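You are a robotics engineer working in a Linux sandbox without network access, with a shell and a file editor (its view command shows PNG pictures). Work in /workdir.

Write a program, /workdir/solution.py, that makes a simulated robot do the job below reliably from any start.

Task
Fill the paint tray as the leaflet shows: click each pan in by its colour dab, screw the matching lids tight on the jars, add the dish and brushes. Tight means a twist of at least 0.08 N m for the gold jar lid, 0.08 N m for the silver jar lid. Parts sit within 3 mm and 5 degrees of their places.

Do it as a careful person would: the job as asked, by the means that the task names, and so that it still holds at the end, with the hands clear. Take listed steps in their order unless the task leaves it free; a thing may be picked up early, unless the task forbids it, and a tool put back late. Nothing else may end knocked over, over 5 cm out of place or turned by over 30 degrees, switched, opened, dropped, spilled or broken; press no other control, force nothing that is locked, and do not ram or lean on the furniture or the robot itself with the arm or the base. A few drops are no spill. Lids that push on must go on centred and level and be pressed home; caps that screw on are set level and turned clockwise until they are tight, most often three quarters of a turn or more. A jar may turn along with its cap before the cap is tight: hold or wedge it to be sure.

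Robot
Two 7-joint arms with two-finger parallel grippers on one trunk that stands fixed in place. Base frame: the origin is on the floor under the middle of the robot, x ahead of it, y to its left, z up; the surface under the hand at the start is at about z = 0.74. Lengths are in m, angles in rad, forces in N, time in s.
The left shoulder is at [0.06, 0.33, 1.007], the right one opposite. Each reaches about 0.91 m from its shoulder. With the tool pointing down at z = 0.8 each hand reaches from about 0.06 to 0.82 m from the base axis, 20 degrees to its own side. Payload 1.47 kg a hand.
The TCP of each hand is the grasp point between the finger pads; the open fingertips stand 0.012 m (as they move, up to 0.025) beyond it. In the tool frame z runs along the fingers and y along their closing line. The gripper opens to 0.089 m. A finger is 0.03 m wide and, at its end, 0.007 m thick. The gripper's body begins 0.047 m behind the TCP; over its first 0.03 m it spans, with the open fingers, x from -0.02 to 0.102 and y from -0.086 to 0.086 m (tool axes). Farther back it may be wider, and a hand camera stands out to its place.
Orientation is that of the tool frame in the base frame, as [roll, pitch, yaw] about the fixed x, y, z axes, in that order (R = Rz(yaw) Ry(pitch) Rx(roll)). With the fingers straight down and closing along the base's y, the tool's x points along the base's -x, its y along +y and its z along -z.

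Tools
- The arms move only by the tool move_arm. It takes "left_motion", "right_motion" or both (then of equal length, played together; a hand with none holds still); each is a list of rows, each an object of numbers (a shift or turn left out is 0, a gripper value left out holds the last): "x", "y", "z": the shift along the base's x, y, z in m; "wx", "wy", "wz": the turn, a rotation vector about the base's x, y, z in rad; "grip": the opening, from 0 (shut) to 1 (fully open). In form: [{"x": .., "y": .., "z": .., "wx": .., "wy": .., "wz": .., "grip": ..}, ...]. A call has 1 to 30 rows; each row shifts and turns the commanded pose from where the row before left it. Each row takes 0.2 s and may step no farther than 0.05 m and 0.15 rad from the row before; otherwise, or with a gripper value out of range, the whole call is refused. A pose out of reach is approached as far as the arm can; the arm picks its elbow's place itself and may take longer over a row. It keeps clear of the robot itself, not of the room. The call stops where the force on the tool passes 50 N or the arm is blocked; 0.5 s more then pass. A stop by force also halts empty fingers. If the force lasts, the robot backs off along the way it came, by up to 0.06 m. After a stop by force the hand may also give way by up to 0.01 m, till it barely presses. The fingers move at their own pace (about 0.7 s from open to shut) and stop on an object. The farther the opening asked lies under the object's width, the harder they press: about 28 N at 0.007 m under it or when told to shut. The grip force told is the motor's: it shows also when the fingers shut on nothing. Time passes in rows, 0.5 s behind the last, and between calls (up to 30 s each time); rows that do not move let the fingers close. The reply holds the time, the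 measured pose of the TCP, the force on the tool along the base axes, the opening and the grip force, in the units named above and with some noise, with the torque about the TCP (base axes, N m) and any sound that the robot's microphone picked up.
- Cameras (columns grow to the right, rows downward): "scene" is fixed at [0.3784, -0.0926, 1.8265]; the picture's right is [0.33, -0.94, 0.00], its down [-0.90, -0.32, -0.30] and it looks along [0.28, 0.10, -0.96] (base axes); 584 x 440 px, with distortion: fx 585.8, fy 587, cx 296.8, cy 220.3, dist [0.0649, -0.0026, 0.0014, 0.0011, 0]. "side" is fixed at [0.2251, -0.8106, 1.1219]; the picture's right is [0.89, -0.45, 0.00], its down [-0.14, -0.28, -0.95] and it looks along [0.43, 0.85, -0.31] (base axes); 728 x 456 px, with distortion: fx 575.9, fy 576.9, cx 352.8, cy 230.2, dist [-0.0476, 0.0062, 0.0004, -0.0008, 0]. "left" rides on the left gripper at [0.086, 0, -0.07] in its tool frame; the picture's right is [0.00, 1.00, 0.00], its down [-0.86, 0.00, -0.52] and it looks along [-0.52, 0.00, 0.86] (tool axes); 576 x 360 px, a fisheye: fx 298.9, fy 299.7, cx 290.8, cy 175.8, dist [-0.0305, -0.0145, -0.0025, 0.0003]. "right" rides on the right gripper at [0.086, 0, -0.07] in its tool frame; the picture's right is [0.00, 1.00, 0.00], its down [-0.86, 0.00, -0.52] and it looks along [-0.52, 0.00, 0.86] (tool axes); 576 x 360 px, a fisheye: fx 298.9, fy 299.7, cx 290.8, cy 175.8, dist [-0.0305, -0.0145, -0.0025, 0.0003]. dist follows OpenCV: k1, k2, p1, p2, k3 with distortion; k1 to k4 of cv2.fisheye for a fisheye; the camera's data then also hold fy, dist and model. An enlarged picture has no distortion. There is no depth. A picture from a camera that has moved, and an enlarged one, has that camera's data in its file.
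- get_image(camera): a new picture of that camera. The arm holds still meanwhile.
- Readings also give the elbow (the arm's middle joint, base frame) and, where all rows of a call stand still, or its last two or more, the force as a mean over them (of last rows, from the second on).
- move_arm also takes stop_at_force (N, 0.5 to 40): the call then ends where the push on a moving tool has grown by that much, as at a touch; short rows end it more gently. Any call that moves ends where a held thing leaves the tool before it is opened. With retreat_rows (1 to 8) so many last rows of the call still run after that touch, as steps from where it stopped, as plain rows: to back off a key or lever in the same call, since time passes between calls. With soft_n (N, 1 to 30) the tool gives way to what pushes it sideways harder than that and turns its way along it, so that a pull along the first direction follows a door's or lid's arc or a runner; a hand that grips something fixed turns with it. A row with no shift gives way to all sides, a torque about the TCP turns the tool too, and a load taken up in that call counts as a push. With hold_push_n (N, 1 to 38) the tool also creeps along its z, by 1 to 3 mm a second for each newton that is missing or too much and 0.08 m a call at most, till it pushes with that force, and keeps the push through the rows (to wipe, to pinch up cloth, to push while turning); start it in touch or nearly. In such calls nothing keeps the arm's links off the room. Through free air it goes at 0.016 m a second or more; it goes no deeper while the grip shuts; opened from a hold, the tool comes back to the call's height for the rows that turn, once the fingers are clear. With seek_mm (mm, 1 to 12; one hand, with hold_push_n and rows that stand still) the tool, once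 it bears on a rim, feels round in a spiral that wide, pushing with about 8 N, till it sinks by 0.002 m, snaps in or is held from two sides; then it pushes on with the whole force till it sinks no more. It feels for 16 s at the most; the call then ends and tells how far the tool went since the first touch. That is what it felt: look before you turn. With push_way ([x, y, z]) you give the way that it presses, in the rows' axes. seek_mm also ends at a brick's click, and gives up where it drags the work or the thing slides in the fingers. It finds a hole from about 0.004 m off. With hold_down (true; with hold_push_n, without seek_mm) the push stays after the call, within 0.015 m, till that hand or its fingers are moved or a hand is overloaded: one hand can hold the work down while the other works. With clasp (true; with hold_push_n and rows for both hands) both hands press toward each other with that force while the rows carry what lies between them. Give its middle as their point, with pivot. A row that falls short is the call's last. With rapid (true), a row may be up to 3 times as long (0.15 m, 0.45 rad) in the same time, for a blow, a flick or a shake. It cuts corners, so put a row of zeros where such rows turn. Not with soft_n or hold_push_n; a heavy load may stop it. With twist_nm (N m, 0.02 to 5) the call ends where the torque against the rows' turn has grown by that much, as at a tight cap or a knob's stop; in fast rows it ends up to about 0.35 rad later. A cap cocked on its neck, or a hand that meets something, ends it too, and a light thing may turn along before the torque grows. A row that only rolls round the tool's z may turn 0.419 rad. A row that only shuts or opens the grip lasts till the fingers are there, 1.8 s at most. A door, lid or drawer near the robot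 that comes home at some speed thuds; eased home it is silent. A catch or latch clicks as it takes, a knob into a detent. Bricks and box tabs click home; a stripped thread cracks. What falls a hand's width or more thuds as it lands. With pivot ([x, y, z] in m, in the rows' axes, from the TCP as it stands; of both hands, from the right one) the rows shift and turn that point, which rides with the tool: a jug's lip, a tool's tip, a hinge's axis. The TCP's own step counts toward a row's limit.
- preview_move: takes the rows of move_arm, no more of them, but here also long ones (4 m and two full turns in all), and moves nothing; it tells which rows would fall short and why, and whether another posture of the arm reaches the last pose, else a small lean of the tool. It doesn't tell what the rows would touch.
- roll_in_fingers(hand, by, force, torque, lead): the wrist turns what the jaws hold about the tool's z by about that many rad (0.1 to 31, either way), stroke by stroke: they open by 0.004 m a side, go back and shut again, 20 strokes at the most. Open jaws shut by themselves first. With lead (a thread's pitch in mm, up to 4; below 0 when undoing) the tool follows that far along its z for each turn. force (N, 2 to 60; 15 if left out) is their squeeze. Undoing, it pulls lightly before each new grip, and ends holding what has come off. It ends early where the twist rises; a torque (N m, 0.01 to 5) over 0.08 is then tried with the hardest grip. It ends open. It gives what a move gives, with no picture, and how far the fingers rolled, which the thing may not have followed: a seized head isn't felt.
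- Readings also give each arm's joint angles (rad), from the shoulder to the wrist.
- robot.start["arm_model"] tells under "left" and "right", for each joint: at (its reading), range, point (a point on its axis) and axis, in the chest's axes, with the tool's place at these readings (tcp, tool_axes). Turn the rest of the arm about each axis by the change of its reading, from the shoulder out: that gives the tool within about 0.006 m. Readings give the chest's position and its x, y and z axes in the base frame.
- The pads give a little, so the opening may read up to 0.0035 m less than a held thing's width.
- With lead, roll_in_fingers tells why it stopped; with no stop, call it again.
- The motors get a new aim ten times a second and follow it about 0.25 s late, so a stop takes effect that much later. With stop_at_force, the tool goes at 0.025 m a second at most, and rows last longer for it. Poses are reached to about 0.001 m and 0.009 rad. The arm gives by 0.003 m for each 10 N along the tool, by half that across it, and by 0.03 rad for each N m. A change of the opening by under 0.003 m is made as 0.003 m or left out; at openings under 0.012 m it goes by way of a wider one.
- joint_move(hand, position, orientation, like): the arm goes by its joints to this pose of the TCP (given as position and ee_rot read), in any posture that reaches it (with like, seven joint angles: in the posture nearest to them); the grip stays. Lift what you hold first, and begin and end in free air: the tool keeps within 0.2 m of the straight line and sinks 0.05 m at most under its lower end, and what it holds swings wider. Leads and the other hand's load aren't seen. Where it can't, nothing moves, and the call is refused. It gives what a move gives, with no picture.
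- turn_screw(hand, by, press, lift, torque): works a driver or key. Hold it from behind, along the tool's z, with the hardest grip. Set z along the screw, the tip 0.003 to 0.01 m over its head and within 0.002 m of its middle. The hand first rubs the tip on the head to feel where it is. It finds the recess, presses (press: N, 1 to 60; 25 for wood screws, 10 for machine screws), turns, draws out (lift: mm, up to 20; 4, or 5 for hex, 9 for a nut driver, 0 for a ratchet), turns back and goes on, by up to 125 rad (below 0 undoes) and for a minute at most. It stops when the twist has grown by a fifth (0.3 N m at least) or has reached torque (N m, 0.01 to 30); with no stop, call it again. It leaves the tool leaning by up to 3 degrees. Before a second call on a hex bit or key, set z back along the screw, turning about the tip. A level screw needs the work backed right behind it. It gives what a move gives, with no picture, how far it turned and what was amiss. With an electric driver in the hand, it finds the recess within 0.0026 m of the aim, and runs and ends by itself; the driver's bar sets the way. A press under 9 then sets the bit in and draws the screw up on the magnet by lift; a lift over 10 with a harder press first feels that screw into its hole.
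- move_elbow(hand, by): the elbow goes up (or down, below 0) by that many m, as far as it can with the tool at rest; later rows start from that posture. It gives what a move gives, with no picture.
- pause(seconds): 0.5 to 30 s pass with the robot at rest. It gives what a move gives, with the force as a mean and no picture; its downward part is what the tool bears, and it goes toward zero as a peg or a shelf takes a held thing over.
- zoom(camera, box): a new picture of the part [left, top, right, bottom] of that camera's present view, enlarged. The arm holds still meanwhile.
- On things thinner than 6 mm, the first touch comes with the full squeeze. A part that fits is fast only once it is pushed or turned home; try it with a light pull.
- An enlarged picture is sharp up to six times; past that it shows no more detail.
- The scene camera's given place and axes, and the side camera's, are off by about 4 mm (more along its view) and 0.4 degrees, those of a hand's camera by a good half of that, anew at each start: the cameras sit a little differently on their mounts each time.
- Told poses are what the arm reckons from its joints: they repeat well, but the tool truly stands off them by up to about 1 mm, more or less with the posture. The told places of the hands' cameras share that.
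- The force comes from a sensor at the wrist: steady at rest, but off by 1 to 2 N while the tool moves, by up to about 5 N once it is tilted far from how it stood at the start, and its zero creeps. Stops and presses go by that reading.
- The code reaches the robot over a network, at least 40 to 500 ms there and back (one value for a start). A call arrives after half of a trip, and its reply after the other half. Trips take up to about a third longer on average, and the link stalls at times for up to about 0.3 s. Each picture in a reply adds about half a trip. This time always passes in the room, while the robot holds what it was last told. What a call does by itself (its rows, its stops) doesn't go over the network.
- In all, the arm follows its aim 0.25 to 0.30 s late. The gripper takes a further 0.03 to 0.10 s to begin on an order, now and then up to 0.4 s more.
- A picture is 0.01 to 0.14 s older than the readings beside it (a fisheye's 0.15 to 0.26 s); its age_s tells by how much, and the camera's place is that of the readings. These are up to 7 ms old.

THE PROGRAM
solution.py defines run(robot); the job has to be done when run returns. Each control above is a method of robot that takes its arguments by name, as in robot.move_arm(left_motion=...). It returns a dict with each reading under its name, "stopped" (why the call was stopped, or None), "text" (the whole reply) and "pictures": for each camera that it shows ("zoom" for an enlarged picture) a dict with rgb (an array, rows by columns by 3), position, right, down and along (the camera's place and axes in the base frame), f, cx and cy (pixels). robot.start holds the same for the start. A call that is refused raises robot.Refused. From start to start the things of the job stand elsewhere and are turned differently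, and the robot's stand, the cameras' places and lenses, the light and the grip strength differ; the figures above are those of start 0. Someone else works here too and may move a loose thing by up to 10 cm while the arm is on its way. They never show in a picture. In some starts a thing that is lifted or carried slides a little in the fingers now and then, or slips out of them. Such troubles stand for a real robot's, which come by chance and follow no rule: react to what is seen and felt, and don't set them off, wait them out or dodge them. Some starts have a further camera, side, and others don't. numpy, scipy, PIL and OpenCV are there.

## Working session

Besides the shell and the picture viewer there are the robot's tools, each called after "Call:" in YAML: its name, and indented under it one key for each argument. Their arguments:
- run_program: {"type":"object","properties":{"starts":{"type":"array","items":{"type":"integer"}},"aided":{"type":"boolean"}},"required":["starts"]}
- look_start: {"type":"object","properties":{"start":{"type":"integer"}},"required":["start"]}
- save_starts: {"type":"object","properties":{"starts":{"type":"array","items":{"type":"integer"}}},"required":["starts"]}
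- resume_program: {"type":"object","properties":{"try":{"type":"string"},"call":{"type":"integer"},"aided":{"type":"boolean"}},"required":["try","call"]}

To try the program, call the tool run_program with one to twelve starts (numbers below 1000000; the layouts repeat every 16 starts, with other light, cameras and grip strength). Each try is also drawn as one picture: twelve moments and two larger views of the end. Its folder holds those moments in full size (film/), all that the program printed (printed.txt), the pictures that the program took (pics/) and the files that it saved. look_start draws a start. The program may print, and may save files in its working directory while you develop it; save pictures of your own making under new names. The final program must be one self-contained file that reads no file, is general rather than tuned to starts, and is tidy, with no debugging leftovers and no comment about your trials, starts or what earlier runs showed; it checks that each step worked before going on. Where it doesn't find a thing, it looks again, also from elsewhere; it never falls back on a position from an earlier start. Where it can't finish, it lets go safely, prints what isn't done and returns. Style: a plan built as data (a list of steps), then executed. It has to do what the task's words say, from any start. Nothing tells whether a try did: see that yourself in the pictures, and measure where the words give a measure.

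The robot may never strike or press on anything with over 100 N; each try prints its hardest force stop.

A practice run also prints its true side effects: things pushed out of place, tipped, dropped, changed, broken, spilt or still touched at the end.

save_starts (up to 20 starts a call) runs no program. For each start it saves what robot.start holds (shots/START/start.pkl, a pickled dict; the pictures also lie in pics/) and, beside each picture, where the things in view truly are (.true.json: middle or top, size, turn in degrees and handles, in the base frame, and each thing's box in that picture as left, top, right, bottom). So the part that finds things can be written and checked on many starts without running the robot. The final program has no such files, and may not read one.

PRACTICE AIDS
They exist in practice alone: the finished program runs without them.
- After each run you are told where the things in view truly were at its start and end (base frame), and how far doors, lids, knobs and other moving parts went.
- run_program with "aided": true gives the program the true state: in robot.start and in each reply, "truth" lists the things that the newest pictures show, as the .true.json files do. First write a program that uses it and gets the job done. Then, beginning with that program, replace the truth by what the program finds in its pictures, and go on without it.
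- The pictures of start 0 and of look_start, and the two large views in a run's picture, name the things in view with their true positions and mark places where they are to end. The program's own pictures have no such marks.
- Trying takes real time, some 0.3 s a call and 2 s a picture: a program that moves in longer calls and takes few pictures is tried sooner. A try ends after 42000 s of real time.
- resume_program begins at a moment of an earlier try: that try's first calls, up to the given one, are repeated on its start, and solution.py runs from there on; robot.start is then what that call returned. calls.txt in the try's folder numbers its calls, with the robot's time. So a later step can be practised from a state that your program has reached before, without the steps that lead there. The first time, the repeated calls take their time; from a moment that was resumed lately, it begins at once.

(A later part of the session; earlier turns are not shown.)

```bash
cd /workdir && cat src/f_plan.py src/exp5.py src/devlog.py
```

```text
# ---------------------------------------------------------------- the plan

Step = namedtuple("Step", "action name kind place shade after")  # shade: a colour, or the dab that shows it

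PAN_NAMES = "white yellow orange red pink purple blue teal green brown grey black".split()
METALS = {"gold": (170, 130, 35), "silver": (150, 150, 150)}
LID_SEAT, CRADLE_SEAT = 25.2, 6.3
DAB_FACE = prism(grid((-6, -3, 0, 3, 6), (-2, 0, 2)), 0)


def on_tray(x, y, z=0.0):
    return Pose(np.array([x, y, z]) * MM)


def make_plan():
    """The leaflet's steps, in its order."""
    plan = [Step("click", f"{name} pan", PAN, on_tray(*well), on_tray(*dab), None)
            for name, well, dab in zip(PAN_NAMES, WELLS, DABS)]
    plan += [Step("seat", f"{metal} jar", JAR, on_tray(*SOCKETS[metal]), METALS[metal], None) for metal in METALS]
    plan += [Step("screw", f"{metal} lid", LID, on_tray(*SOCKETS[metal], LID_SEAT), METALS[metal], f"{metal} jar")
             for metal in METALS]
    plan += [Step("seat", "dish", DISH, on_tray(*DISH_FRAME), None, None)]
    plan += [Step("seat", f"{name} brush", BRUSH, on_tray(*cradle, CRADLE_SEAT), None, None)
             for name, cradle in zip(("first", "second"), CRADLES)]
    return plan


# ---------------------------------------------------------------- grips

# hold: the tool's pose on the part; rest: its pose over a spot on which it sets the part down;
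# spin: a turn of a round part that is taken for none; upright: whether the part can be placed so
Grip = namedtuple("Grip", "hold rest width cost upright spin slack", defaults=(False, Pose(), 6 * MM))


def spans(kind):
    """Headings of the hand on a part, and the part's width between the fingers at each."""
    count = {LID: 12, BRUSH: 2}.get(kind, 4)
    return [(2 * np.pi * k / count, kind.size[0 if count == 4 and k % 2 else 1]) for k in range(count)]


def make_grips(kind):
    """Ways to hold an upright part. A leaning hand reaches farther, but only to fetch the part nearer."""
    grips = []
    for yaw, width in spans(kind):
        ahead, aside = heading(yaw), heading(yaw + np.pi / 2)
        cost = 0.0 if width == kind.size[1] else 1.0
        for shift in (0, 3 * MM, -3 * MM) if kind is PAN else (0,):
            hold = tool_pose(shift * ahead + kind.tips * UP, yaw)
            grips.append(Grip(hold, hold, width, cost + abs(shift) * 10, True))
        if kind is BRUSH:
            for lean in (-0.25, -0.12, 0.12, 0.25):
                spin = Pose(kind.middle) * Pose.twist(lean * FREE[3]) * Pose(-kind.middle)
                grips.append(Grip(hold, hold, width, cost + 3 * abs(lean), True, spin))
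            continue
        for lean in np.arange(0.15, 1.0, 0.1):
            tips = min(10.5, 17.5 * np.sin(lean)) * MM * ahead + max(kind.tips, (1.5 + 15 * np.sin(lean)) * MM) * UP
            hold = tool_pose(tips, yaw, -lean * aside)
            grips.append(Grip(hold, hold, width, cost / 2 + 4 * lean))
    return grips


GRIPS = {kind: make_grips(kind) for kind in (PAN, JAR, LID, DISH, BRUSH)}
WALL_GRIPS = [tool_pose(np.array([x, y, 2.5]) * MM, yaw + k * np.pi) for k in (0, 1) for x, y, yaw in
              ((98, -96.5, 0), (-57, 96.5, 0), (-151.5, 21, np.pi / 2), (151.5, -5, np.pi / 2))]


def righting_turns(kind, up):
    """For a part with a direction up: the tool's axes on it, its width there, the tool's lean at
    setting it down again, and a cost that counts the quarter turns still to be made after that."""
    ways = [(heading(yaw - np.pi / 2), width) for yaw, width in spans(kind)]
    ways += [(k * UP, kind.size[2]) for k in (-1, 1) if kind in (PAN, LID, DISH)]
    for across, width in ways:
        if abs(across @ up) > 0.55:
            continue
        down = unit(across * (across @ up) - up)
        sides = [heading(k * np.pi / 2) for k in range(4)] if across[2] else [k * np.cross(UP, across) for k in (-1, 1)]
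        faces = [(UP, 0)] * (not across[2]) + ([(side, 1) for side in sides] + [(-UP, 2)] * (not across[2])) * (kind is not BRUSH)
        for lean in (0, 0.2, -0.2, 0.4, -0.4, 0.6, 0.8, 1.0):
            R = np.c_[np.cross(across, down), across, down] @ Rot.from_rotvec([0, lean, 0]).as_matrix()
            for face, left in faces:
                flat = np.arctan2(face @ R[:, 0], -face @ R[:, 2])
                for tilt in {min(abs(flat), t) for t in ((0, 0.08) if left or kind is BRUSH else (0, 0.2, 0.45))}:
                    last = flat - np.sign(flat) * tilt
                    if -0.62 < last < 0.7:
                        yield R, width, last, 10 * left + 4 * tilt + abs(lean) + abs(last) + 3 * abs(across @ up)


def righting_grips(kind, up):
    """Grips that bring a part which lies anyhow to lie upright, or nearer to that; the best first."""
    options = []
    for R, width, lean, cost in righting_turns(kind, up):
        core = (kind.core - kind.middle) @ R
        low, high = core.min(0), core.max(0)
        tips = grid(np.arange(low[0] - 9 * MM, high[0] + 9.5 * MM, 3 * MM), [0],
                    np.arange(low[2] + 2 * MM, high[2] + 4 * MM, 1.5 * MM))
        pinched = (np.abs(core[:, 0] - tips[:, :1]) < 14 * MM) & (core[:, 2] < tips[:, 2:] - MM)
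        share = pinched.sum(1) / pinched.sum(1).max()
        aside = np.abs(pinched @ core[:, 0]) / (pinched.sum(1) + 1e-9)
        rest = tool_pose((0, 0, 0), 0.0, (0, -lean, 0))
        part = ((kind.corners - kind.middle) @ R @ rest.R[2]).min() - tips @ rest.R[2]
        drop = np.maximum(0, part - rest(hand_points(width, 0))[:, 2].min() + 1.5 * MM)
        costs = cost + 8 * np.maximum(0, 0.55 - share) + aside / 0.015 + drop / (4 * MM)
        options += [(costs[k], R, width, tips[k], rest, drop[k] - part[k])
                    for k in np.flatnonzero((share > 0.18) & (drop < 0.014))]
    for cost, R, width, tips, rest, height in sorted(options, key=lambda option: option[0]):
        hold = Pose(kind.middle + R @ (tips - TIP * UP), R)
        rest = rest.shifted((rest.R @ tips) * [1, 1, 0] + height * UP)
        yield Grip(hold, rest, width, cost, slack=3.5 * MM)


# ---------------------------------------------------------------- the bench

class Bench:
    """What is known of the table, and which ways of working it allows."""

    def __init__(self, plan, arms):
        self.plan, self.arms = plan, arms
        self.tray = None
        self.lying = {}  # the poses of loose parts, by name
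        self.astray = {}  # for parts that may lie anyhow, where they were last known to be
        self.placed = set()
        self.colours, self.fixtures = {}, {}
        self.reference = None  # the latest overview with no part astray
        self.failures = []  # poses of a tool at which something went wrong

    # -- what is where

    def missing(self, lying):
        return [step for step in self.plan if not any(step.name in known for known in (lying, self.astray, self.placed))]

    def take_in(self, view):
        """Reads a view from above; returns its overview and, in the tray's frame, the loose parts and the fixtures."""
        tray, support = find_tray(view, [step.place(step.kind.corners) for step in self.plan if step.name in self.placed])
        if support < 0.4:
            raise Trouble("the tray is not in sight")
        sightings, fixtures, loose = find_parts(view, tray)
        lying = {}
        for kind in GRIPS:
            steps = [step for step in self.missing({}) if step.kind is kind]
            seen = [sighting for sighting in sightings if sighting.kind is kind]
            if not steps or not seen:
                continue
            colours = np.array([view.colour(sighting.pose(kind.face)) for sighting in seen])
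            cost = np.zeros((len(steps), len(seen))) + [0.4 * (1 - s.score) + 0.01 * s.pose.p[0] for s in seen]
            for row, step in zip(cost, steps):
                if step.shade is not None:
                    shade = view.colour(tray(step.shade(DAB_FACE))) if kind is PAN else step.shade
                    row += np.nan_to_num(colour_gap(shade, colours), nan=0.5)
                if step.name in self.lying:
                    row -= [0.1 * (np.linalg.norm(s.pose.p - self.lying[step.name].p) < 0.025) for s in seen]
            for i, j in zip(*linear_sum_assignment(cost)):
                if cost[i, j] < 0.7:
                    lying[steps[i].name] = tray.inv() * seen[j].pose
                    self.colours.setdefault(steps[i].name, colours[j])
        fixtures = {name: tray.inv()(body) for name, body in fixtures.items() if name == "leaflet" or name not in self.fixtures}
        return Overview(view, tray, loose, set(self.placed)), lying, fixtures

    def adopt(self, lying, fixtures):
        """Takes over the loose parts and the fixtures of a survey."""
        self.fixtures.update({name: Solid(self.tray(body)) for name, body in fixtures.items()})
        poses = [(step, self.tray * lying[step.name]) for step in self.plan if step.name in lying]
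        self.lying = {step.name: pose.at_level(self.levels(step.kind, pose)[0]) for step, pose in poses}

    def clues(self, step, overview, compare):
        """Stretches of an overview's lines of sight on which it shows something that is not accounted for."""
        view, into = overview.view, overview.tray * self.tray.inv()
        known = [pose(kind.corners) for pose, kind in self.parts(step)] + [s.corners for s in self.fixtures.values()]
        evidence = overview.loose & ~silhouette(view, map(into, known), 6).astype(bool)
        evidence = (evidence & ~ndimage.binary_propagation(fringe(view), mask=evidence)).astype(np.float32)
        if compare and self.reference:
            added = [(overview.tray * other.place, other.kind, self.colours.get(other.name, 0))
                     for other in self.plan if other.name in self.placed - self.reference.placed]
            evidence += tray_changes(overview, self.reference, added)
        for spot in blobs(evidence, step.kind, self.astray[step.name]):
            yield into.inv()([view.lift(spot, TABLE + height) for height in SEARCH_HEIGHTS])

    def parts(self, but=None):
        """Pose and kind of each part whose whereabouts are known."""
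        return [(self.tray * step.place if step.name in self.placed else self.lying[step.name], step.kind)
                for step in self.plan if step is not but and (step.name in self.placed or step.name in self.lying)]

    def bodies(self, but=None):
        return [pose(kind.corners) for pose, kind in self.parts(but)]

    def places(self, step):
        """A step's place on the tray, in each of the turns that look the same."""
        return [step.place * Pose.flat(0, 0, 0, 2 * np.pi * k / step.kind.turns) for k in range(step.kind.turns)]

    def in_place(self, step, pose):
        """Whether a part at a pose is in its place, or at least ready to be fastened there."""
        errors = [(self.tray * place).inv() * pose for place in self.places(step)]
        return any(np.hypot(*error.p[:2]) < 2 * MM and error.p[2] < (7 if step.kind is LID else 2) * MM and error.lean < 0.08
                   and (step.kind.round or abs(error.yaw) < 0.06) for error in errors)

    def lies_upright(self, step, pose):
        """Whether a part at a pose stands on the table; with nothing to lean on, a slight lean is taken for none."""
        alone = self.room(pose(step.kind.skin), step) > 3 * MM
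        return pose.lean < (0.25 if alone else 0.1) and abs(pose.p[2] - TABLE) < 3 * MM

    def levels(self, kind, pose):
        """The levels at which a part that was seen from above may lie: a brush may be on its rest."""
        if kind is not BRUSH:
            return [TABLE]
        if "rest" not in self.fixtures:
            return [TABLE + BRUSH_REST, TABLE]
        on_rest = self.fixtures["rest"].clearance(pose.at_level(TABLE + 3 * MM).p[None]) < 0
        return [TABLE + BRUSH_REST if on_rest else TABLE]

    # -- room to work

    def clear_level(self):
        """A level above everything but the leaflet."""
        return max([TABLE + FLOOR + 14 * MM] + [body[:, 2].max() for body in self.bodies()]) + 7 * MM

    def room(self, points, but=None, tray=True):
        """How far some points are from the nearest obstacle."""
        obstacles = [(pose, kind.solid) for pose, kind in self.parts(but) if np.linalg.norm(pose.p - points[0]) < 0.2]
        obstacles += [(Pose(), solid) for solid in self.fixtures.values()] + [(self.tray, TRAY_BLOCKS)] * tray
        strays = [np.linalg.norm(points - self.astray[step.name], axis=1).min() - step.kind.size[1] / 2
                  for step in self.plan if but and step is not but and step.name in self.astray]
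        return min([0.1, *strays] + [solid.clearance(pose.inv()(points)) for pose, solid in obstacles])

    def strain(self, arm, tool, width, slack, step, tray=True):
        """A cost for bringing a hand down to a pose; infinite if it cannot get there."""
        if not (arm.reaches(tool) and arm.reaches(on_approach(tool, TABLE + 0.11))):
            return np.inf
        points = tool(hand_points(width, slack))
        if points[:, 2].min() < TABLE + MM or (room := self.room(points, step, tray)) < 0.8 * MM:
            return np.inf
        failures = sum(np.linalg.norm(tool.p - other.p) < 5 * MM and np.trace(tool.R @ other.R.T) > 2.95 for other in self.failures)
        return (0.05 * arm.roll_at(tool) ** 2 + 2 * max(0.0, 1 - room / (4 * MM)) + 0.3 * (not arm.reaches(tool, 0.01))
                + 3 * arm.straightens(tool) + 0.6 * failures)

    def ways_to_take(self, step, pose):
        """Cost, arm and grip of each way to take an upright part, the best first."""
        ways = [(grip.cost + self.strain(arm, pose * grip.spin * grip.hold, grip.width, grip.slack, step), arm, grip)
                for arm in self.arms for grip in GRIPS[step.kind]]
        return sorted((way for way in ways if way[0] < np.inf), key=lambda way: way[0])

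    def way_to_place(self, step, arm, grip):
        """The cost of placing a part with a grip, and the best of its like-looking places on the tray."""
        return min(((self.strain(arm, self.tray * place * grip.hold, grip.width, 4 * MM, step, False), place)
                    for place in self.places(step)), key=lambda way: way[0]) if grip.upright else (np.inf, None)

    def direct_way(self, step, pose):
        """The best arm, grip and place for bringing a part from a pose to the tray in one go, if any."""
        best = (np.inf, None)
        for cost, arm, grip in self.ways_to_take(step, pose):
            if cost < best[0]:
                strain, place = self.way_to_place(step, arm, grip)
                if cost + strain < best[0]:
                    best = (cost + strain, (arm, grip, place))
        return best[1]

    def handy(self, step, pose):
        """Whether a part can go from a pose to the tray in one go, with some reach to spare."""
        way = self.direct_way(step, pose)
        return way and self.direct_way(step, pose.shifted(0.01 * heading(way[0].bearing(pose.p))))

    def way_to_right(self, step, pose):
        """The best arm and grip for taking up a part that lies anyhow."""
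        best = (np.inf, None)
        for grip in righting_grips(step.kind, pose.R[2]):
            if grip.cost >= best[0]:
                break
            tool = pose * grip.hold
            for arm in self.arms:
                cost = grip.cost + self.strain(arm, tool, grip.width, grip.slack, step)
                if cost < best[0] and all(self.room(on_approach(tool, tool.p[2] + rise)(hand_points(grip.width, grip.slack)), step) > 0
                                          for rise in (8 * MM, 16 * MM)):
                    best = (cost, (arm, grip))
        if best[1] is None:
            raise Trouble(f"no hand can get at the {step.name}")
        return best[1]

    def free_spot(self, step, arm, grip, start, onward):
        """A pose on the open table where an arm can set a part down; onward, one to place it from."""
        goal, half = (self.tray * step.place).p, np.linalg.norm(step.kind.size[:2]) / 2
        spots = sorted(grid(np.arange(0.35, 0.76, 0.02), np.arange(-0.5, 0.5, 0.02), [TABLE]),
                       key=lambda spot: np.linalg.norm(spot - start) + np.linalg.norm(spot - goal) * (1.3 if onward else 0.3))
        yaw, lean = yaw_and_lean(grip.rest.R)
        rolls = (0.8, -0.8, 1.4, -1.4) if np.linalg.norm(lean) > 0.5 else (0, 0.8, -0.8, 1.6, -1.6)
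        for margin in (0.03, 0.012):
            for spot in spots:
                if self.room(spot[None] + 5 * MM * UP, step) < min(half, 0.04) + margin:
                    continue
                for pose in (Pose.flat(*spot, arm.bearing(spot) + roll - yaw) for roll in rolls):
                    body = (pose * grip.rest * grip.hold.inv())(step.kind.skin)
                    if (self.strain(arm, pose * grip.rest, grip.width, 6 * MM, step) < 0.3 and body[:, 0].min() > 0.32
                            and self.room(body, step) > margin and (not onward or self.handy(step, pose))):
                        return pose
        raise Trouble(f"there is no free spot for the {step.name}")

    def workable(self, tray, spare):
        """Whether each open place of the tray at a pose is in some arm's reach and off the leaflet."""
        for step in self.plan:
            spot = (tray * step.place).p
            if step.name not in self.placed:
                if not any(arm.reaches(tool_pose((*spot[:2], TABLE + 0.085), arm.bearing(spot)), spare) for arm in self.arms):
                    return False
                if "leaflet" in self.fixtures and self.fixtures["leaflet"].clearance(np.array([[*spot[:2], TABLE]])) < 0.055:
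                    return False
        return True

    def tray_shift(self):
        """A short way to slide the tray that makes it workable and keeps it off other things."""
        others = [pose(kind.corners) for pose, kind in self.parts() if pose.p[2] < TABLE + FLOOR - 2 * MM]
        others = np.vstack(others + [solid.corners for solid in self.fixtures.values()] + [[0, 0, 0]])

        def cost(shift):
            swept = footprint(np.vstack([self.tray(TRAY_BODY), self.tray(TRAY_BODY) + shift]))
            return np.linalg.norm(shift) + 3 * max(0.0, 0.015 - outside(swept, others).min())

        shifts = grid(np.arange(-0.2, 0.001, 0.01), np.arange(-0.15, 0.151, 0.01), [0])
        for shift in sorted(shifts, key=cost):
            if (self.tray(TRAY_BODY) + shift)[:, 0].min() > 0.28 and self.workable(self.tray.shifted(shift), 0.008):
                return shift
        raise Trouble("there is no room to bring the tray within reach")



def tilt_in(self, goal):
    step, arm, _, _, held, _ = self.load
    length, width, _ = step.kind.size
    corner = held * Pose((-length / 2, -width / 2, 0))
    def tilted(shift, height, tilt):
        return goal * corner * Pose.twist(np.array([shift, shift, height, tilt / width, -tilt / length, 0]) * MM) * corner.inv()
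    arm.move(tilted(2.5, 0, 4.5).at_level(arm.aim.p[2]))
    out = [arm.feel(tilted(2.5, 10, 4.5), 4), arm.feel(tilted(2.5, 2.0, 4.5), 4, 0.01)]
    for stage in ((-1.5, 2.0, 4.5), (-1.5, 2.5, 0)):
        out.append(arm.feel(tilted(*stage), 12, 0.006))
    arm.feel(tilted(-1.0, -6, 0), 6, 0.01)
    return [int(o) for o in out]

def run(robot):
    job = Job(robot, make_plan()); _JOB[:] = [job]; bench = job.bench
    job.refresh()
    if not bench.workable(bench.tray, 0): job.slide_tray(); job.refresh()
    for name in ('dish',):
        step = next(s for s in job.plan if s.name == name)
        if not bench.direct_way(step, bench.lying[name]): job.relay(step)
        arm, grip, place = bench.direct_way(step, bench.lying[name])
        job.take(step, arm, grip); job.carry(bench.tray * place * grip.hold)
        for dx, dy, dw in [(0, 0, 0), (1.4, 0, 0), (-1.4, 0, 0), (0, 1.4, 0), (0, -1.4, 0), (1.2, 1.2, 0), (-1.2, 1.0, 0.015), (0.5, -0.5, -0.02), (0, 0, 0.02)]:
            try:
                goal = job.aim_load(place) * Pose.flat(dx * MM, dy * MM, 0, dw); t0 = bench.tray; n0 = _N[0]
                out = tilt_in(job, goal)
                h1 = arm.pose.p[2] - goal.p[2]; at = (goal.inv() * arm.pose).p; F = arm.reading('ft_force')
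                arm.rise(0.035); job.aim_load(place)
                _print(dx, dy, dw, out, 'h %.1f' % (h1 / MM), F, 'tray', ((t0.inv() * bench.tray * step.place).p - step.place.p)[:2].round(4) / MM, '%.1f' % np.degrees((t0.inv() * bench.tray).yaw))
            except Trouble as t:
                _print(t); return
        tilt_in(job, job.aim_load(place)); job.let_go(4 * MM); job.confirm(step, arm)


import pickle, time, functools
_LOG = open('log.txt', 'w'); _PICS = []
def log(*a): _print(*a, file=_LOG, flush=True)
_print = print
def print(*a):
    _print(*a); log('PRINT', *a)
    if _JOB:
        j = _JOB[0]; t = lambda p: None if p is None else (p.p, p.R)
        pickle.dump(dict(tray=t(j.bench.tray), lying={k: t(v) for k, v in j.bench.lying.items()}, placed=j.bench.placed, astray=j.bench.astray, fixtures={k: v.corners for k, v in j.bench.fixtures.items()},
                         mounts=[t(a.mount) for a in j.arms], offsets=[a.offsets for a in j.arms], busy=[a.side for a in j.busy],
                         load=j.load and (j.load.step.name, j.load.arm.side, t(j.load.held), j.load.support)), open('state_%d.pkl' % _N[0], 'wb'))
_call = Link.call; _picture = Link.picture; _N = [0]
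def _c(self, name, **k):
    _N[0] += 1
    try: r = _call(self, name, **k)
    except Trouble as e: log('REFUSED', e); raise
    h = 'left' if 'left_motion' in k or k.get('hand') == 'left' else 'right'
    extra = [l for l in r['text'].split('\n') if not l.startswith(('left_', 'right_', 'clock', 'chest', 'left joints', 'right joints', 'stops so far', 'truth'))]
    log('  c%d %.1f %s %s n=%d %s' % (_N[0], r['clock'], name[:4], h[0], len(k.get(h + '_motion', [])), ' '.join('%s=%s' % (a[:5], b) for a, b in k.items() if 'motion' not in a and a != 'hand')),
        r[h + '_position'], np.round(np.r_[yaw_and_lean(Rot.from_euler('xyz', r[h + '_ee_rot']).as_matrix())[0], np.pi - Pose(R=Rot.from_euler('xyz', r[h + '_ee_rot']).as_matrix()).lean], 3), 'F', r[h + '_ft_force'], 'w', r[h + '_gripper_width'], r[h + '_grip_force'], 'j7 %.1f el %.2f' % (r[h + '_joint angles'][6], r[h + '_elbow'][2]), *[e.replace('the force on the tool changed by as much as was asked','FORCE').replace("; the commanded pose now lies on the row's line, as far along as the tool got",'').replace('stopped in row','stop') for e in extra])
    return r
def _p(self, camera, box=None):
    _N[0] += 1
    p = _picture(self, camera, box); log('  c%d pic %s' % (_N[0], camera))
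    q = dict(p); q['cam'] = camera; q['state'] = {k: v for k, v in self.reply.items() if k not in ('pictures', 'text', 'arm_model')}
    q['rgb'] = cv2.imencode('.jpg', np.ascontiguousarray(p['rgb']), [1, 95])[1]; q['n'] = _N[0]; q['offsets'] = {a.side: np.mean(a.offsets, 0) for a in _JOB[0].arms if a.offsets} if _JOB else {}; q['mounts'] = {a.side: (a.mount.p, a.mount.R) for a in _JOB[0].arms if a.mount} if _JOB else {}
    with open('pics.pkl', 'ab') as f: pickle.dump(q, f)
    return p
Link.call = _c; Link.picture = _p
_JOB = []
PATIENCE = 20
def _fmt(x):
    if isinstance(x, Pose): return '<%.1f %.1f %.1f|%.1f %.1f>' % (*(x.p / MM), np.degrees(x.yaw), np.degrees(x.lean))
    if isinstance(x, Step): return x.name
    if isinstance(x, Arm): return x.side
    if isinstance(x, Grip): return 'grip%s w%.0f c%.1f rest%s' % (_fmt(x.hold), x.width / MM, x.cost, '' if x.rest is x.hold else _fmt(x.rest))
    if isinstance(x, (float, np.floating)): return '%.4f' % x
    if isinstance(x, (bool, np.bool_, int, str)): return str(x)
    if isinstance(x, tuple) and len(x) < 5: return '(' + ' '.join(filter(None, map(_fmt, x))) + ')'
    if isinstance(x, np.ndarray) and x.size < 4: return str(x.round(4))
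    return ''
def _trace(owner, name, before=False):
    f = owner[name] if isinstance(owner, dict) else getattr(owner, name)
    def g(*a, **k):
        if a and isinstance(a[0], Job): _JOB[:] = [a[0]]
        if before: log(name.upper(), *filter(None, map(_fmt, a)))
        t = time.time(); r = f(*a, **k)
        if not before: log(name, *filter(None, map(_fmt, a[:2])), '->', _fmt(r), '[%.0fs]' % (time.time() - t) if time.time() - t > 8 else '')
        return r
    if isinstance(owner, dict): owner[name] = g
    else: setattr(owner, name, g)
for _n in ('perform', 'survey', 'take', 'relay', 'set_down', 'recover', 'slide_tray', 'right', 'audit', 'fasten_in_place'): _trace(Job, _n, True)
for _n in ('sits_right', 'inspect'): _trace(Job, _n)
_td = Job.touch_down
def _touch(self, goal, *a):
    _td(self, goal, *a); log('touch_down', _fmt(goal), '-> %.4f' % (self.load.arm.pose.p[2] - goal.p[2]))
Job.touch_down = _touch
for _n in ('free_spot', 'tray_shift', 'way_to_right'): _trace(Bench, _n)
_trace(globals(), 'fit_in_hand')
_fit = fit; _DEPTH = [0]
def fit(view, parts, pose, *a, **k):
    r = _fit(view, parts, pose, *a, **k)
    import sys
    who = sys._getframe(1).f_code.co_name
    if who in ('find_tray_near', 'locate', 'sits_right', 'find_tray'): log('   fit', who, _fmt(r[0]), 'moved', _fmt(pose.inv() * r[0]) if who == 'sits_right' else '', '%.2f' % r[1])
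    return r
_cal = Job.calibrate
def _calibrate(self, arm): _cal(self, arm); log('mount', arm.side, _fmt(arm.mount), 'tray', _fmt(self.bench.tray))
Job.calibrate = _calibrate

import traceback
_att = Job.attempt
def _attempt(self, name, work):
    _JOB[:] = [self]
    def w():
        try: work()
        except Trouble: raise
        except Exception: log(traceback.format_exc()); _print('EXC', traceback.format_exc()[-400:]); raise
    return _att(self, name, w)
Job.attempt = _attempt
def _pose(p): return None if p is None else (p.p, p.R)
def _view(v):
    d = dict(v.data); d['rgb'] = cv2.imencode('.jpg', np.clip(v.rgb, 0, 255).astype(np.uint8), [1, 97])[1]
    return dict(data=d, camera=_pose(v.camera), blind=v.blind)
def _bench(b): return dict(tray=_pose(b.tray), lying={k: _pose(v) for k, v in b.lying.items()}, placed=set(b.placed), astray=dict(b.astray), colours=dict(b.colours), fixtures={k: v.corners for k, v in b.fixtures.items()})
_fis = find_in_space
def find_in_space(views, kind, low, high, known, room):
    r = _fis(views, kind, low, high, known, room)
    pickle.dump(dict(views=[_view(v) for v in views], low=low, high=high, bench=_bench(_JOB[0].bench), name=_CUR[0], found=_pose(r[0]), score=r[1]), open('insp_%04d.pkl' % _N[0], 'wb'))
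    return r
_CUR = [None]
_clues = Bench.clues
def _cl(self, step, overview, compare):
    _CUR[0] = step.name
    ov = lambda o: o and dict(view=_view(o.view), tray=_pose(o.tray), loose=cv2.imencode('.png', o.loose)[1], placed=o.placed)
    pickle.dump(dict(now=ov(overview), ref=ov(self.reference), bench=_bench(self), name=step.name, compare=compare), open('clue_%04d.pkl' % _N[0], 'wb'))
    r = list(_clues(self, step, overview, compare)); log('clues', [np.round(l[0] / MM)[:2].tolist() for l in r], 'hint', np.round(self.astray[step.name] / MM))
    return r
Bench.clues = _cl
```

```bash
cd /workdir && cat src/g_job.py
```

```text
# ---------------------------------------------------------------- the work

TRIES, PATIENCE = 8, 40  # troubles put up with in one step, and in all
STAGES = 9  # of fetching, turning and placing a part, in one try
FAULTS = (Trouble, ArithmeticError, LookupError, ValueError, cv2.error)
CLICK_FORCES = (22, 31, 38, 43, 47)
LID_TORQUE, LID_PITCH, LID_CAUGHT = 0.18, 3.0, 6.5 * MM
RIMS = 12 * MM  # no frame or socket holds a part higher than this above its seat
SURE, LIKELY = 1.2, 0.5  # evidence for the pose of a part that has gone astray
Load = namedtuple("Load", "step arm grip origin held support")  # held: the part's pose in the tool's frame


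def fit_in_hand(view, kind, held):
    """Fits a held part along the fingers' width; returns its pose in the tool's frame and its support."""
    pose, support = fit(view, kind.parts, view.tool * held, np.array([[*held.R[0], 0, 0, 0]]), (2.5, 1.2, 0.6), step=0.6 * MM)
    return view.tool.inv() * pose, support


class Job:
    """Carries out a plan, step by step."""

    def __init__(self, robot, plan):
        self.link = Link(robot)
        self.arms = [Arm(self.link, side) for side in ("left", "right")]
        self.plan, self.bench = plan, Bench(plan, self.arms)
        self.busy = set(self.arms)  # the arms that are over the table
        self.load, self.target = None, None  # what is in a hand, and the pose at which a hand last set to work
        self.overview = None  # of the table, for as long as the bench is as surveyed
        self.fastened = set()  # the parts that were heard to click or felt to run tight
        self.troubles = Counter()

    # -- getting about

    def park(self, arm):
        if arm in self.busy:
            side = np.sign(arm.shoulder[1])
            arm.unwind()
            arm.travel(tool_pose([0.22, 0.52 * side, 1.05], -0.5 * side), TABLE + 0.145)
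            self.busy.remove(arm)

    def bring(self, arm, goal, level, **options):
        """Takes a hand to above a pose, once the other is out of its way."""
        for other in self.arms:
            if other is not arm:
                self.park(other)
        self.busy.add(arm)
        for _ in range(2):
            if arm.tangled or not self.load:
                arm.unwind()
            arm.travel(goal, level, **options)
            if self.load or not arm.wound:
                break

    def carry(self, goal):
        """Takes the load to above a pose of the tool, just clear of everything."""
        step, arm, grip, _, held, _ = self.load
        points = np.vstack([held(step.kind.corners), hand_points(grip.width, 0)])
        hang = max(-(points @ R[2]).min() for R in (arm.aim.R, goal.R))
        self.target = goal
        self.bring(arm, goal, self.bench.clear_level() + hang + 0.012 * np.linalg.norm(arm.aim.R[2] - goal.R[2]), speed=0.14)

    def nearest(self, spot):
        return sorted(self.arms, key=lambda arm: np.linalg.norm(arm.shoulder - spot))

    # -- looking

    def survey(self):
        """Finds the tray and the loose parts, with the scene camera and, for what that misses, with the hands'."""
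        bench, overviews, lying, fixtures = self.bench, [], {}, {}
        for looker in (None, *self.arms):
            try:
                overview, parts, bodies = bench.take_in(self.overlook(looker))
            except Trouble as trouble:
                print(trouble)
                continue
            overviews.append(overview)
            lying, fixtures = {**parts, **lying}, {**bodies, **fixtures}
            if looker is None and not bench.astray:
                bench.reference = overview
            if not bench.missing(lying):
                break
        if not overviews:
            raise Trouble("the tray was not found")
        bench.tray = overviews[0].tray
        bench.adopt(lying, fixtures)
        arms = self.nearest(bench.tray.p)
        for arm in arms[::-1]:
            if arm.mount is None:
                self.calibrate(arm)
            elif arm is arms[0]:
                bench.tray = self.view_tray(arm, bench.tray.p, 0.0, 0.14, 0.024)[1]
        bench.adopt(lying, fixtures)
        self.overview = overviews[0]

    def refresh(self):
        if self.overview is None:
            self.survey()

    def overlook(self, arm):
        """A view of the table from above, by the scene camera or by a hand's."""
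        for other in self.arms:
            if other is not arm:
                self.park(other)
        if arm is None:
            return top_view(self.link, "scene", 8)
        self.bring(arm, tool_pose([0.6, 0.75 * arm.shoulder[1], 1.1], 0.0, (0, -0.45, 0)), 1.03, opening=JAWS)
        return top_view(self.link, arm.side, 4, arm.mount or Pose())

    def hover(self, arm, spot, roll, height):
        """Brings an open, rolled hand as nearly above a spot as it can get."""
        for back in sorted(np.arange(-0.1, 0.4, 0.02), key=abs):
            near = spot - back * heading(arm.bearing(spot))
            tool = tool_pose((*near[:2], TABLE + height), arm.bearing(near) + roll)
            if arm.reaches(tool, 0.02) and self.bench.room(tool(hand_points(JAWS, 0))) > 0.02:
                return self.bring(arm, tool, tool.p[2], opening=JAWS)
        raise Trouble(f"the {arm.side} hand has no room to look from")

    def view_tray(self, arm, spot, roll, height, span):
        """Looks at a spot of the tray with the hand rolled; returns the view and the tray's pose in it."""
        self.hover(arm, spot - 0.05 * heading(arm.bearing(spot) + roll), roll, height)
        view = arm.look(np.r_[(spot + arm.aim.p)[:2] / 2, spot[2]], 0.6)
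        return view, self.find_tray_near(view, span)

    def find_tray_near(self, view, span, hide=()):
        """The tray's exact pose in a view from a hand."""
        hide = [*self.bench.bodies(), *hide]
        pose = search(view, TRAY, self.bench.tray, span, max(MM, span / 12), hide=hide)[0]
        pose, support = fit(view, TRAY, pose, FREE[[0, 1, 2, 5]], (4, 2.5, 1.2, 0.6), hide)
        if support < 0.55 or abs(pose.p[2] - TABLE - FLOOR) > 9 * MM:
            self.overview = None
            raise Trouble("the tray is not where it was")
        return fit(view, TRAY, pose.at_level(TABLE + FLOOR), LEVEL, (2.5, 1.2, 0.6), hide)[0]

    def calibrate(self, arm):
        """Finds how a hand's camera sits on its mount, from views of the tray with the hand turned."""
        bench, outlines = self.bench, []
        for roll, height in ((0.0, 0.16), (2.2, 0.085), (0.8, 0.11), (-0.8, 0.085), (-2.2, 0.1)):
            view, pose = self.view_tray(arm, bench.tray.p, roll, height, 0.012 if outlines else 0.024)
            if not outlines:
                bench.tray = pose
            pose = fit(view, TRAY, pose, FREE[[0, 1, 2, 5]], (2, 1), bench.bodies())[0]
            pose = fit(view, TRAY, pose, FREE, (0.8, 0.5), bench.bodies())[0]
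            outlines.append(Outline(view, TRAY, pose, bench.bodies()))
            outlines[-1].match(pose, 0.4 * MM)

        def residuals(x):
            tray, mount = bench.tray * Pose.flat(x[6], x[7], 0, x[8]), Pose.twist(x[:6])
            return (np.concatenate([outline.errors(tray, outline.view.told * mount) for outline in outlines]),
                    np.concatenate([outline.strength for outline in outlines]))

        x = np.zeros(9)
        for spread in (10, 2, 0.4):
            x = settle(residuals, x, spread * MM, [0.7] * 6 + [0.0] * 3)
        if np.percentile(np.abs(residuals(x)[0]), 70) > 0.6 * MM:
            raise Trouble("the views of the tray do not agree")
        arm.mount, bench.tray = Pose.twist(x[:6]), bench.tray * Pose.flat(x[6], x[7], 0, x[8])

    def locate(self, arm, step):
        """The exact pose of an upright part under a hand."""
        kind, guess, found = step.kind, self.bench.lying[step.name], []
        view = arm.look(guess.p, 0.6 if kind is BRUSH else 0.42)
        for level in self.bench.levels(kind, guess):
            turns = [0.0] if kind.round else np.radians([-8, -4, 0, 4, 8])
            pose = search(view, kind.parts, guess.at_level(level), 14 * MM, MM, turns, count=120)[0]
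            found.append(fit(view, kind.parts, pose, kind.free, (2, 1.2, 0.6), step=0.7 * MM))
        pose, support = max(found, key=lambda item: item[1])
        if support < 0.45:
            raise Trouble(f"the {step.name} is not where it was")
        return pose

    def inspect(self, step, low, high):
        """Looks from three sides for a part that lies anyhow between two points; returns its pose and the evidence."""
        bench, spot, views = self.bench, (2 * low + high) / 3, []
        arm = self.nearest(spot)[0]
        for roll in (-1.9, 0.0, 1.9):
            self.hover(arm, spot, roll, 0.09)
            views.append(arm.look(spot, 0.6 if step.kind is BRUSH else 0.42))
        known = [(TRAY, bench.tray)] + [(kind.parts, pose) for pose, kind in bench.parts(step) if np.linalg.norm(pose.p - spot) < 0.2]
        return find_in_space(views, step.kind, low, high, known,
                             lambda points: min(bench.room(points, step), points[:, 2].min() - TABLE))

    def leads(self, step):
        """Where to look for a part that has gone astray: where the scene camera sees something odd,
        where the part was lost, and where the hands' cameras see something odd."""
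        bench, lost = self.bench, self.bench.astray[step.name]
        lines = [*bench.clues(step, self.overview, True), np.array([[*lost[:2], TABLE + height] for height in SEARCH_HEIGHTS])]
        yield from sorted(lines, key=lambda line: np.linalg.norm(line[0] - lost) > 0.35)
        for arm in self.nearest(lost):
            yield from bench.clues(step, bench.take_in(self.overlook(arm))[0], False)

    def track_down(self, step):
        """The pose of a part that has gone astray."""
        best, tried = (None, LIKELY), []
        for line in self.leads(step):
            if all(np.linalg.norm(line[0] - other) > 0.012 for other in tried):
                tried.append(line[0])
                best = max(best, self.inspect(step, *line), key=lambda item: item[1])
                if best[1] > SURE or (best[0] and len(tried) > 2):
                    break
        if best[0] is None:
            raise Trouble(f"the {step.name} was not found")
        return best[0]

    def look_at_load(self, arm, kind):
        return arm.look(arm.pose(np.array([15, 0, 35]) * MM), 0.6 if kind is BRUSH else 0.5)

    def sits_right(self, view, step):
        """Whether a view shows a part in its place."""
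        place = self.bench.tray * step.place
        hide = [body for body in self.bench.bodies(step) if body[:, 2].max() > place.p[2] + step.kind.size[2] - MM]
        pose, support = fit(view, step.kind.parts, place, step.kind.free, (2.5, 1.2, 0.7), hide, 0.7 * MM)
        error = place.inv() * pose
        return support > 0.4 and np.linalg.norm(error.p) < 2.5 * MM and abs(error.yaw) < np.radians(4)

    # -- handling

    def take(self, step, arm, grip, exact=False):
        """Closes a hand on a part and measures how it sits between the fingers.
        From then on the part counts as astray, until it is known to lie well."""
        bench, kind = self.bench, step.kind
        pose = bench.lying[step.name]
        self.target = tool = pose * grip.spin * grip.hold
        level = max(bench.clear_level() + tool.p[2] - tool(hand_points(grip.width, grip.slack))[:, 2].min(), tool.p[2] + 0.03)
        self.bring(arm, on_approach(tool, level), level, opening=grip.width + 2 * grip.slack)
        if not exact:
            pose = self.locate(arm, step)
            tool = pose * grip.spin * grip.hold
        arm.move(on_approach(tool, level))
        bench.astray[step.name] = pose(kind.middle)
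        del bench.lying[step.name]
        if not arm.descend(tool, (1 if grip.upright else 3) * MM):
            raise Trouble(f"a finger met something at the {step.name}")
        if abs(arm.jaws(0) - grip.width) > 2.5 * MM:
            raise Trouble(f"the fingers did not close on the {step.name} as they should")
        held = grip.hold.inv()
        held = held.shifted((arm.pose.inv()(pose(kind.middle)) - held(kind.middle)) * [1, 0, 1])
        self.load = Load(step, arm, grip, pose, held, 0.0)
        if not exact:
            self.load = Load(step, arm, grip, pose, *fit_in_hand(self.look_at_load(arm, kind), kind, held))

    def let_go(self, slack):
        """Opens the fingers and lifts them clear."""
        step, arm, grip, _, held, _ = self.load
        self.bench.astray[step.name] = (arm.pose * held)(step.kind.middle)
        self.load = None
        arm.jaws(max(grip.width, arm.width) + 2 * slack)
        arm.rise(step.kind.size[2] + 0.02)

    def set_down(self, spot):
        """Puts the load on the table."""
        step, arm, grip, _, held, _ = self.load
        tool = spot * grip.rest
        self.carry(tool)
        arm.feel(tool.shifted(0.012 * UP), 4) or arm.feel(tool.shifted(-6 * MM * UP), 3, 0.01)
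        pose, width = arm.pose * held, arm.width
        self.let_go(6 * MM)
        if grip.rest is grip.hold and abs(pose.p[2] - TABLE) < 5 * MM and abs(width - grip.width) < 2.5 * MM:
            self.bench.lying[step.name] = Pose.flat(*pose.p[:2], TABLE, pose.yaw)
            del self.bench.astray[step.name]
        else:
            self.overview = None

    def relay(self, step):
        """Moves a part to where an arm can take it to its place."""
        bench = self.bench
        start = bench.lying[step.name]
        ways = bench.ways_to_take(step, start)
        if not ways:
            return self.right(step, start)
        _, arm, grip = ways[0]
        spot = bench.free_spot(step, arm, grip, start.p, True)
        self.take(step, arm, grip)
        self.set_down(spot)

    def right(self, step, pose):
        """Takes up a part that lies anyhow, and sets it on the open table, upright or a quarter turn nearer to that."""
        bench = self.bench
        arm, grip = bench.way_to_right(step, pose)
        spot = bench.free_spot(step, arm, grip, pose.p, False)
        bench.lying[step.name] = pose
        self.take(step, arm, grip, exact=True)
        if arm.feel(arm.aim.shifted(0.015 * UP), 12):
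            self.let_go(grip.slack)
            raise Trouble(f"the {step.name} is stuck")
        self.set_down(spot)

    def slide_tray(self):
        """Draws the tray nearer by its wall."""
        bench = self.bench
        shift, level = bench.tray_shift(), bench.clear_level() + 0.045

        def cost(way):
            arm, hold = way
            tool = bench.tray * hold
            strain = sum(bench.strain(arm, tool.shifted(k * shift), WALL, 4 * MM, None, False) for k in (0, 1))
            return strain + 10 * abs(np.cross(tool.p - bench.tray.p, unit(shift))[2])

        arm, hold = way = min(((arm, hold) for arm in self.arms for hold in WALL_GRIPS), key=cost)
        if cost(way) == np.inf:
            raise Trouble("no hand can get at the tray's wall")
        self.target = bench.tray * hold
        self.bring(arm, self.target, level, opening=0.017)
        bench.tray = self.find_tray_near(arm.look(self.target(TIP * UP), 0.6), 8 * MM)
        arm.move((bench.tray * hold).at_level(level))
        if not arm.descend(bench.tray * hold, 2 * MM) or abs(arm.jaws(0) - WALL) > 2.5 * MM:
            raise Trouble("the fingers did not get hold of the tray's wall")
        self.overview = None
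        arm.feel(arm.aim.shifted(shift + 3 * MM * unit(shift)), 25)
        arm.jaws(0.017)
        arm.rise(0.05)

    def aim_load(self, place):
        """Looks at the load and the tray; returns the tool's pose that has the load in its place."""
        step, arm, _, _, held, support = self.load
        view = self.look_at_load(arm, step.kind)
        self.bench.tray = self.find_tray_near(view, 6 * MM, [(view.tool * held)(step.kind.corners)])
        now, still = fit_in_hand(view, step.kind, held)
        if still < min(0.45, support - 0.15) or abs(now.p[0] - held.p[0]) > 0.7 * MM:
            raise Trouble(f"the {step.name} has slid in the fingers")
        return self.bench.tray * place * held.inv()

    def touch_down(self, goal, hover, force):
        """Lets the load sink toward a pose until it touches."""
        arm = self.load.arm
        above = goal.shifted(hover * UP)
        arm.move(above.at_level(arm.aim.p[2]))
        if not arm.feel(above, 4):
            miss = (above.p - arm.pose.p) * [1, 1, 0]
            arm.feel(arm.aim.shifted(0.7 * miss - 3 * MM * UP), force)
            if not arm.feel(arm.aim.at_level(goal.p[2] - 6 * MM), force, 0.01):
                raise Trouble(f"the {self.load.step.name} was not felt to touch")

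    def lower(self, place, within, force):
        """Lets the load down into its place, where it should come to rest within a height of its seat."""
        step, arm = self.load[:2]
        for shift in (0.0, 0.8 * MM, -0.8 * MM):
            goal = self.aim_load(place) * Pose((shift, 0, 0))
            self.touch_down(goal, (15 if step.kind in (JAR, BRUSH) else 10) * MM, force)
            if step.kind in (JAR, DISH) and within < arm.pose.p[2] - goal.p[2] < RIMS:
                arm.stir()
                arm.feel(arm.aim.at_level(goal.p[2] - 6 * MM), force, 0.01)
            if arm.pose.p[2] - goal.p[2] < within:
                return
            arm.rise(0.015)
        raise Trouble(f"the {step.name} does not go into its place")

    def press_home(self, step, arm, yaw):
        """Presses on a pan in its well with shut fingers until it is heard to click."""
        tips = tool_pose((self.bench.tray * step.place)(PAN.size[2] * UP), yaw)
        if "snap" not in self.link.heard:
            arm.move(tips.at_level(arm.aim.p[2]), opening=0.0)
            if arm.feel(tips.shifted(5 * MM * UP), 4) or arm.feel(tips.shifted(-6 * MM * UP), 3, 0.01):
                arm.press(CLICK_FORCES, lambda: "snap" in self.link.heard)
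            arm.move(tips.shifted(0.025 * UP))
            arm.jaws(0.045)
        if "snap" not in self.link.heard:
            raise Trouble(f"the {step.name} did not click")
        self.fastened.add(step.name)

    def tighten(self, least):
        """Turns the held lid, which its thread has caught, until it is tight; that takes some radians at least."""
        step, arm = self.load[:2]
        turned, stopped = 0.0, None
        try:
            while turned < 20 and not stopped:
                reply = self.link.call("roll_in_fingers", hand=arm.side, by=12.0, force=25, torque=LID_TORQUE, lead=LID_PITCH)
                turned, stopped = turned + max(reply["fingers rolled"], 1.0), reply["stopped"]
        finally:
            arm.resume(anew=True)
            self.let_go(6 * MM)
        if "torque asked for" not in str(stopped) or turned < least:
            raise Trouble(f"the {step.name} did not run tight")
        self.fastened.add(step.name)

    # -- the actions of the plan

    def click(self, place):
        step, arm = self.load[:2]
        self.link.heard = ""
        self.lower(place, 2.1 * MM, 5)
        self.let_go(3.5 * MM)
        self.press_home(step, arm, yaw_and_lean(arm.aim.R)[0])

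    def seat(self, place):
        self.lower(place, 1.8 * MM, 6)
        self.let_go(4 * MM)

    def screw(self, place):
        step, arm = self.load[:2]
        for _ in range(2):
            goal = self.aim_load(place)
            self.touch_down(goal, 15 * MM, 3)
            arm.feel(arm.aim.at_level(goal.p[2] - 6 * MM), 6, 0.005)
            if arm.pose.p[2] > goal.p[2] + LID_CAUGHT:
                arm.send(STILL, hold_push_n=8, seek_mm=4)
                arm.resume()
            if arm.pose.p[2] < goal.p[2] + LID_CAUGHT:
                return self.tighten(6.0)
            arm.rise(0.02)
        raise Trouble(f"the {step.name} does not go onto its jar")

    # -- carrying out the plan

    def fasten_in_place(self, step, pose):
        """Finishes a step whose part is found in its place; returns the arm that did it."""
        bench = self.bench
        ways = [way for way in bench.ways_to_take(step, pose) if way[2].upright]
        _, arm, grip = ways[0] if ways else (0, self.nearest(pose.p)[0], GRIPS[step.kind][0])
        bench.lying[step.name] = pose
        if step.kind is LID:
            self.take(step, arm, grip, exact=True)
            self.tighten(0.0)
        else:
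            self.link.heard = ""
            self.bring(arm, pose * grip.hold, bench.clear_level() + 0.035)
            self.press_home(step, arm, yaw_and_lean(arm.aim.R)[0])
        return arm

    def retrieve(self, step):
        """Finds a part that has gone astray and, unless it is in its place, sees to its lying upright on the table."""
        bench = self.bench
        pose = self.track_down(step)
        bench.astray[step.name] = pose(step.kind.middle)
        in_place = bench.in_place(step, pose)
        if step.name in self.fastened and (in_place or bench.in_place(step, turned_over(step.kind, pose))):
            self.count_placed(step)
            return
        self.fastened.discard(step.name)
        if in_place and step.action == "seat":
            self.count_placed(step)
        elif in_place and (step.kind is LID or self.troubles[step.name] % 3):
            self.confirm(step, self.fasten_in_place(step, pose))
        elif bench.lies_upright(step, pose):
            bench.lying[step.name] = Pose.flat(*pose.p[:2], TABLE, pose.yaw)
            del bench.astray[step.name]
        else:
            self.right(step, pose)

    def count_placed(self, step):
        self.bench.placed.add(step.name)
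        self.bench.astray.pop(step.name, None)
        self.bench.lying.pop(step.name, None)

    def confirm(self, step, arm):
        """Checks that the part which a hand has just left sits right."""
        place = self.bench.tray * step.place
        view = arm.look(place.p, 0.6)
        self.bench.tray = self.find_tray_near(view, 6 * MM, [place(step.kind.corners)])
        if not self.sits_right(view, step):
            raise Trouble(f"the {step.name} does not sit right")
        self.count_placed(step)

    def place(self, step, arm, grip, place):
        """Brings a part from the table into its place."""
        self.take(step, arm, grip)
        self.carry(self.bench.tray * place * grip.hold)
        getattr(self, step.action)(place)
        self.confirm(step, arm)

    def perform(self, step):
        """Does a step, with whatever has to be done first so that a hand can do it."""
        bench = self.bench
        for _ in range(STAGES):
            self.refresh()
            if step.name not in bench.lying:
                bench.astray.setdefault(step.name, (bench.tray * step.place).p)
            if not bench.workable(bench.tray, 0.0):
                self.slide_tray()
            elif step.name in bench.astray:
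                self.retrieve(step)
            elif way := bench.direct_way(step, bench.lying[step.name]):
                self.place(step, *way)
            else:
                self.relay(step)
            if step.name in bench.placed:
                return
        raise Trouble(f"the {step.name} cannot be brought to its place")

    def audit(self):
        """Looks the tray over, closely where in doubt; what is not seen in its place any more counts as astray."""
        bench = self.bench
        self.refresh()
        doubtful = [step for step in self.plan if step.name in bench.placed]
        for step, roll in product(doubtful, (0.0, 1.6, -1.6)):
            if step in doubtful:
                spot = (bench.tray * step.place).p
                view, bench.tray = self.view_tray(self.nearest(spot)[0], spot, roll, 0.1, 6 * MM)
                doubtful = [other for other in doubtful if not self.sits_right(view, other)]
        for step in doubtful:
            bench.placed.remove(step.name)
            bench.astray[step.name] = (bench.tray * step.place).p
        if doubtful:
            raise Trouble("not seen in place: " + ", ".join(step.name for step in doubtful))

    def put_back(self):
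        """Sets the load down on a free spot; if the table has changed, where it came from; at worst, where it is."""
        step, arm, grip, origin = self.load[:4]
        try:
            back = self.overview is None and grip.rest is grip.hold and origin.p[2] < TABLE + 2 * MM
            self.set_down(origin if back else self.bench.free_spot(step, arm, grip, arm.pose.p, False))
        except FAULTS as trouble:
            print(f"{step.name}: {trouble}")
            if self.load:
                try:
                    arm.feel(arm.aim.at_level(TABLE), 4)
                finally:
                    self.let_go(6 * MM)

    def recover(self):
        """Frees the hands after a trouble, so that the table can be surveyed anew."""
        if self.target:
            self.bench.failures.append(self.target)
        try:
            for arm in self.busy:
                arm.send(STILL)
                if self.load and arm.width < 4 * MM:
                    self.let_go(0.0)
                elif self.load:
                    arm.rise(0.02)
                    self.put_back()
                else:
                    arm.jaws(arm.width + 8 * MM)
                    arm.rise(0.03)
        finally:
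            self.overview, self.target = None, None

    def attempt(self, name, work):
        """Does a piece of work; if that fails, says why and recovers. Tells whether it went well."""
        try:
            work()
            return True
        except FAULTS as trouble:
            self.troubles[name] += 1
            print(f"{name}: {trouble}")
        for _ in range(2):
            try:
                self.recover()
                break
            except FAULTS as trouble:
                print(f"{name}: {trouble}")
        return False

    def next_step(self):
        placed = self.bench.placed
        return next((step for step in self.plan if step.name not in placed and step.after in placed | {None}
                     and self.troubles[step.name] < TRIES), None)

    def execute(self):
        while self.troubles.total() < PATIENCE:
            step = self.next_step()
            if step:
                self.attempt(step.name, lambda: self.perform(step))
            elif self.troubles["last look"] > 2 or self.attempt("last look", self.audit):
                break
        for arm in self.arms:
            self.attempt("parking", lambda: self.park(arm)) or self.attempt("parking", lambda: self.park(arm))
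        undone = [step.name for step in self.plan if step.name not in self.bench.placed]
        print("Not done: " + ", ".join(undone) if undone else "The tray is filled.")


def run(robot):
    Job(robot, make_plan()).execute()
```

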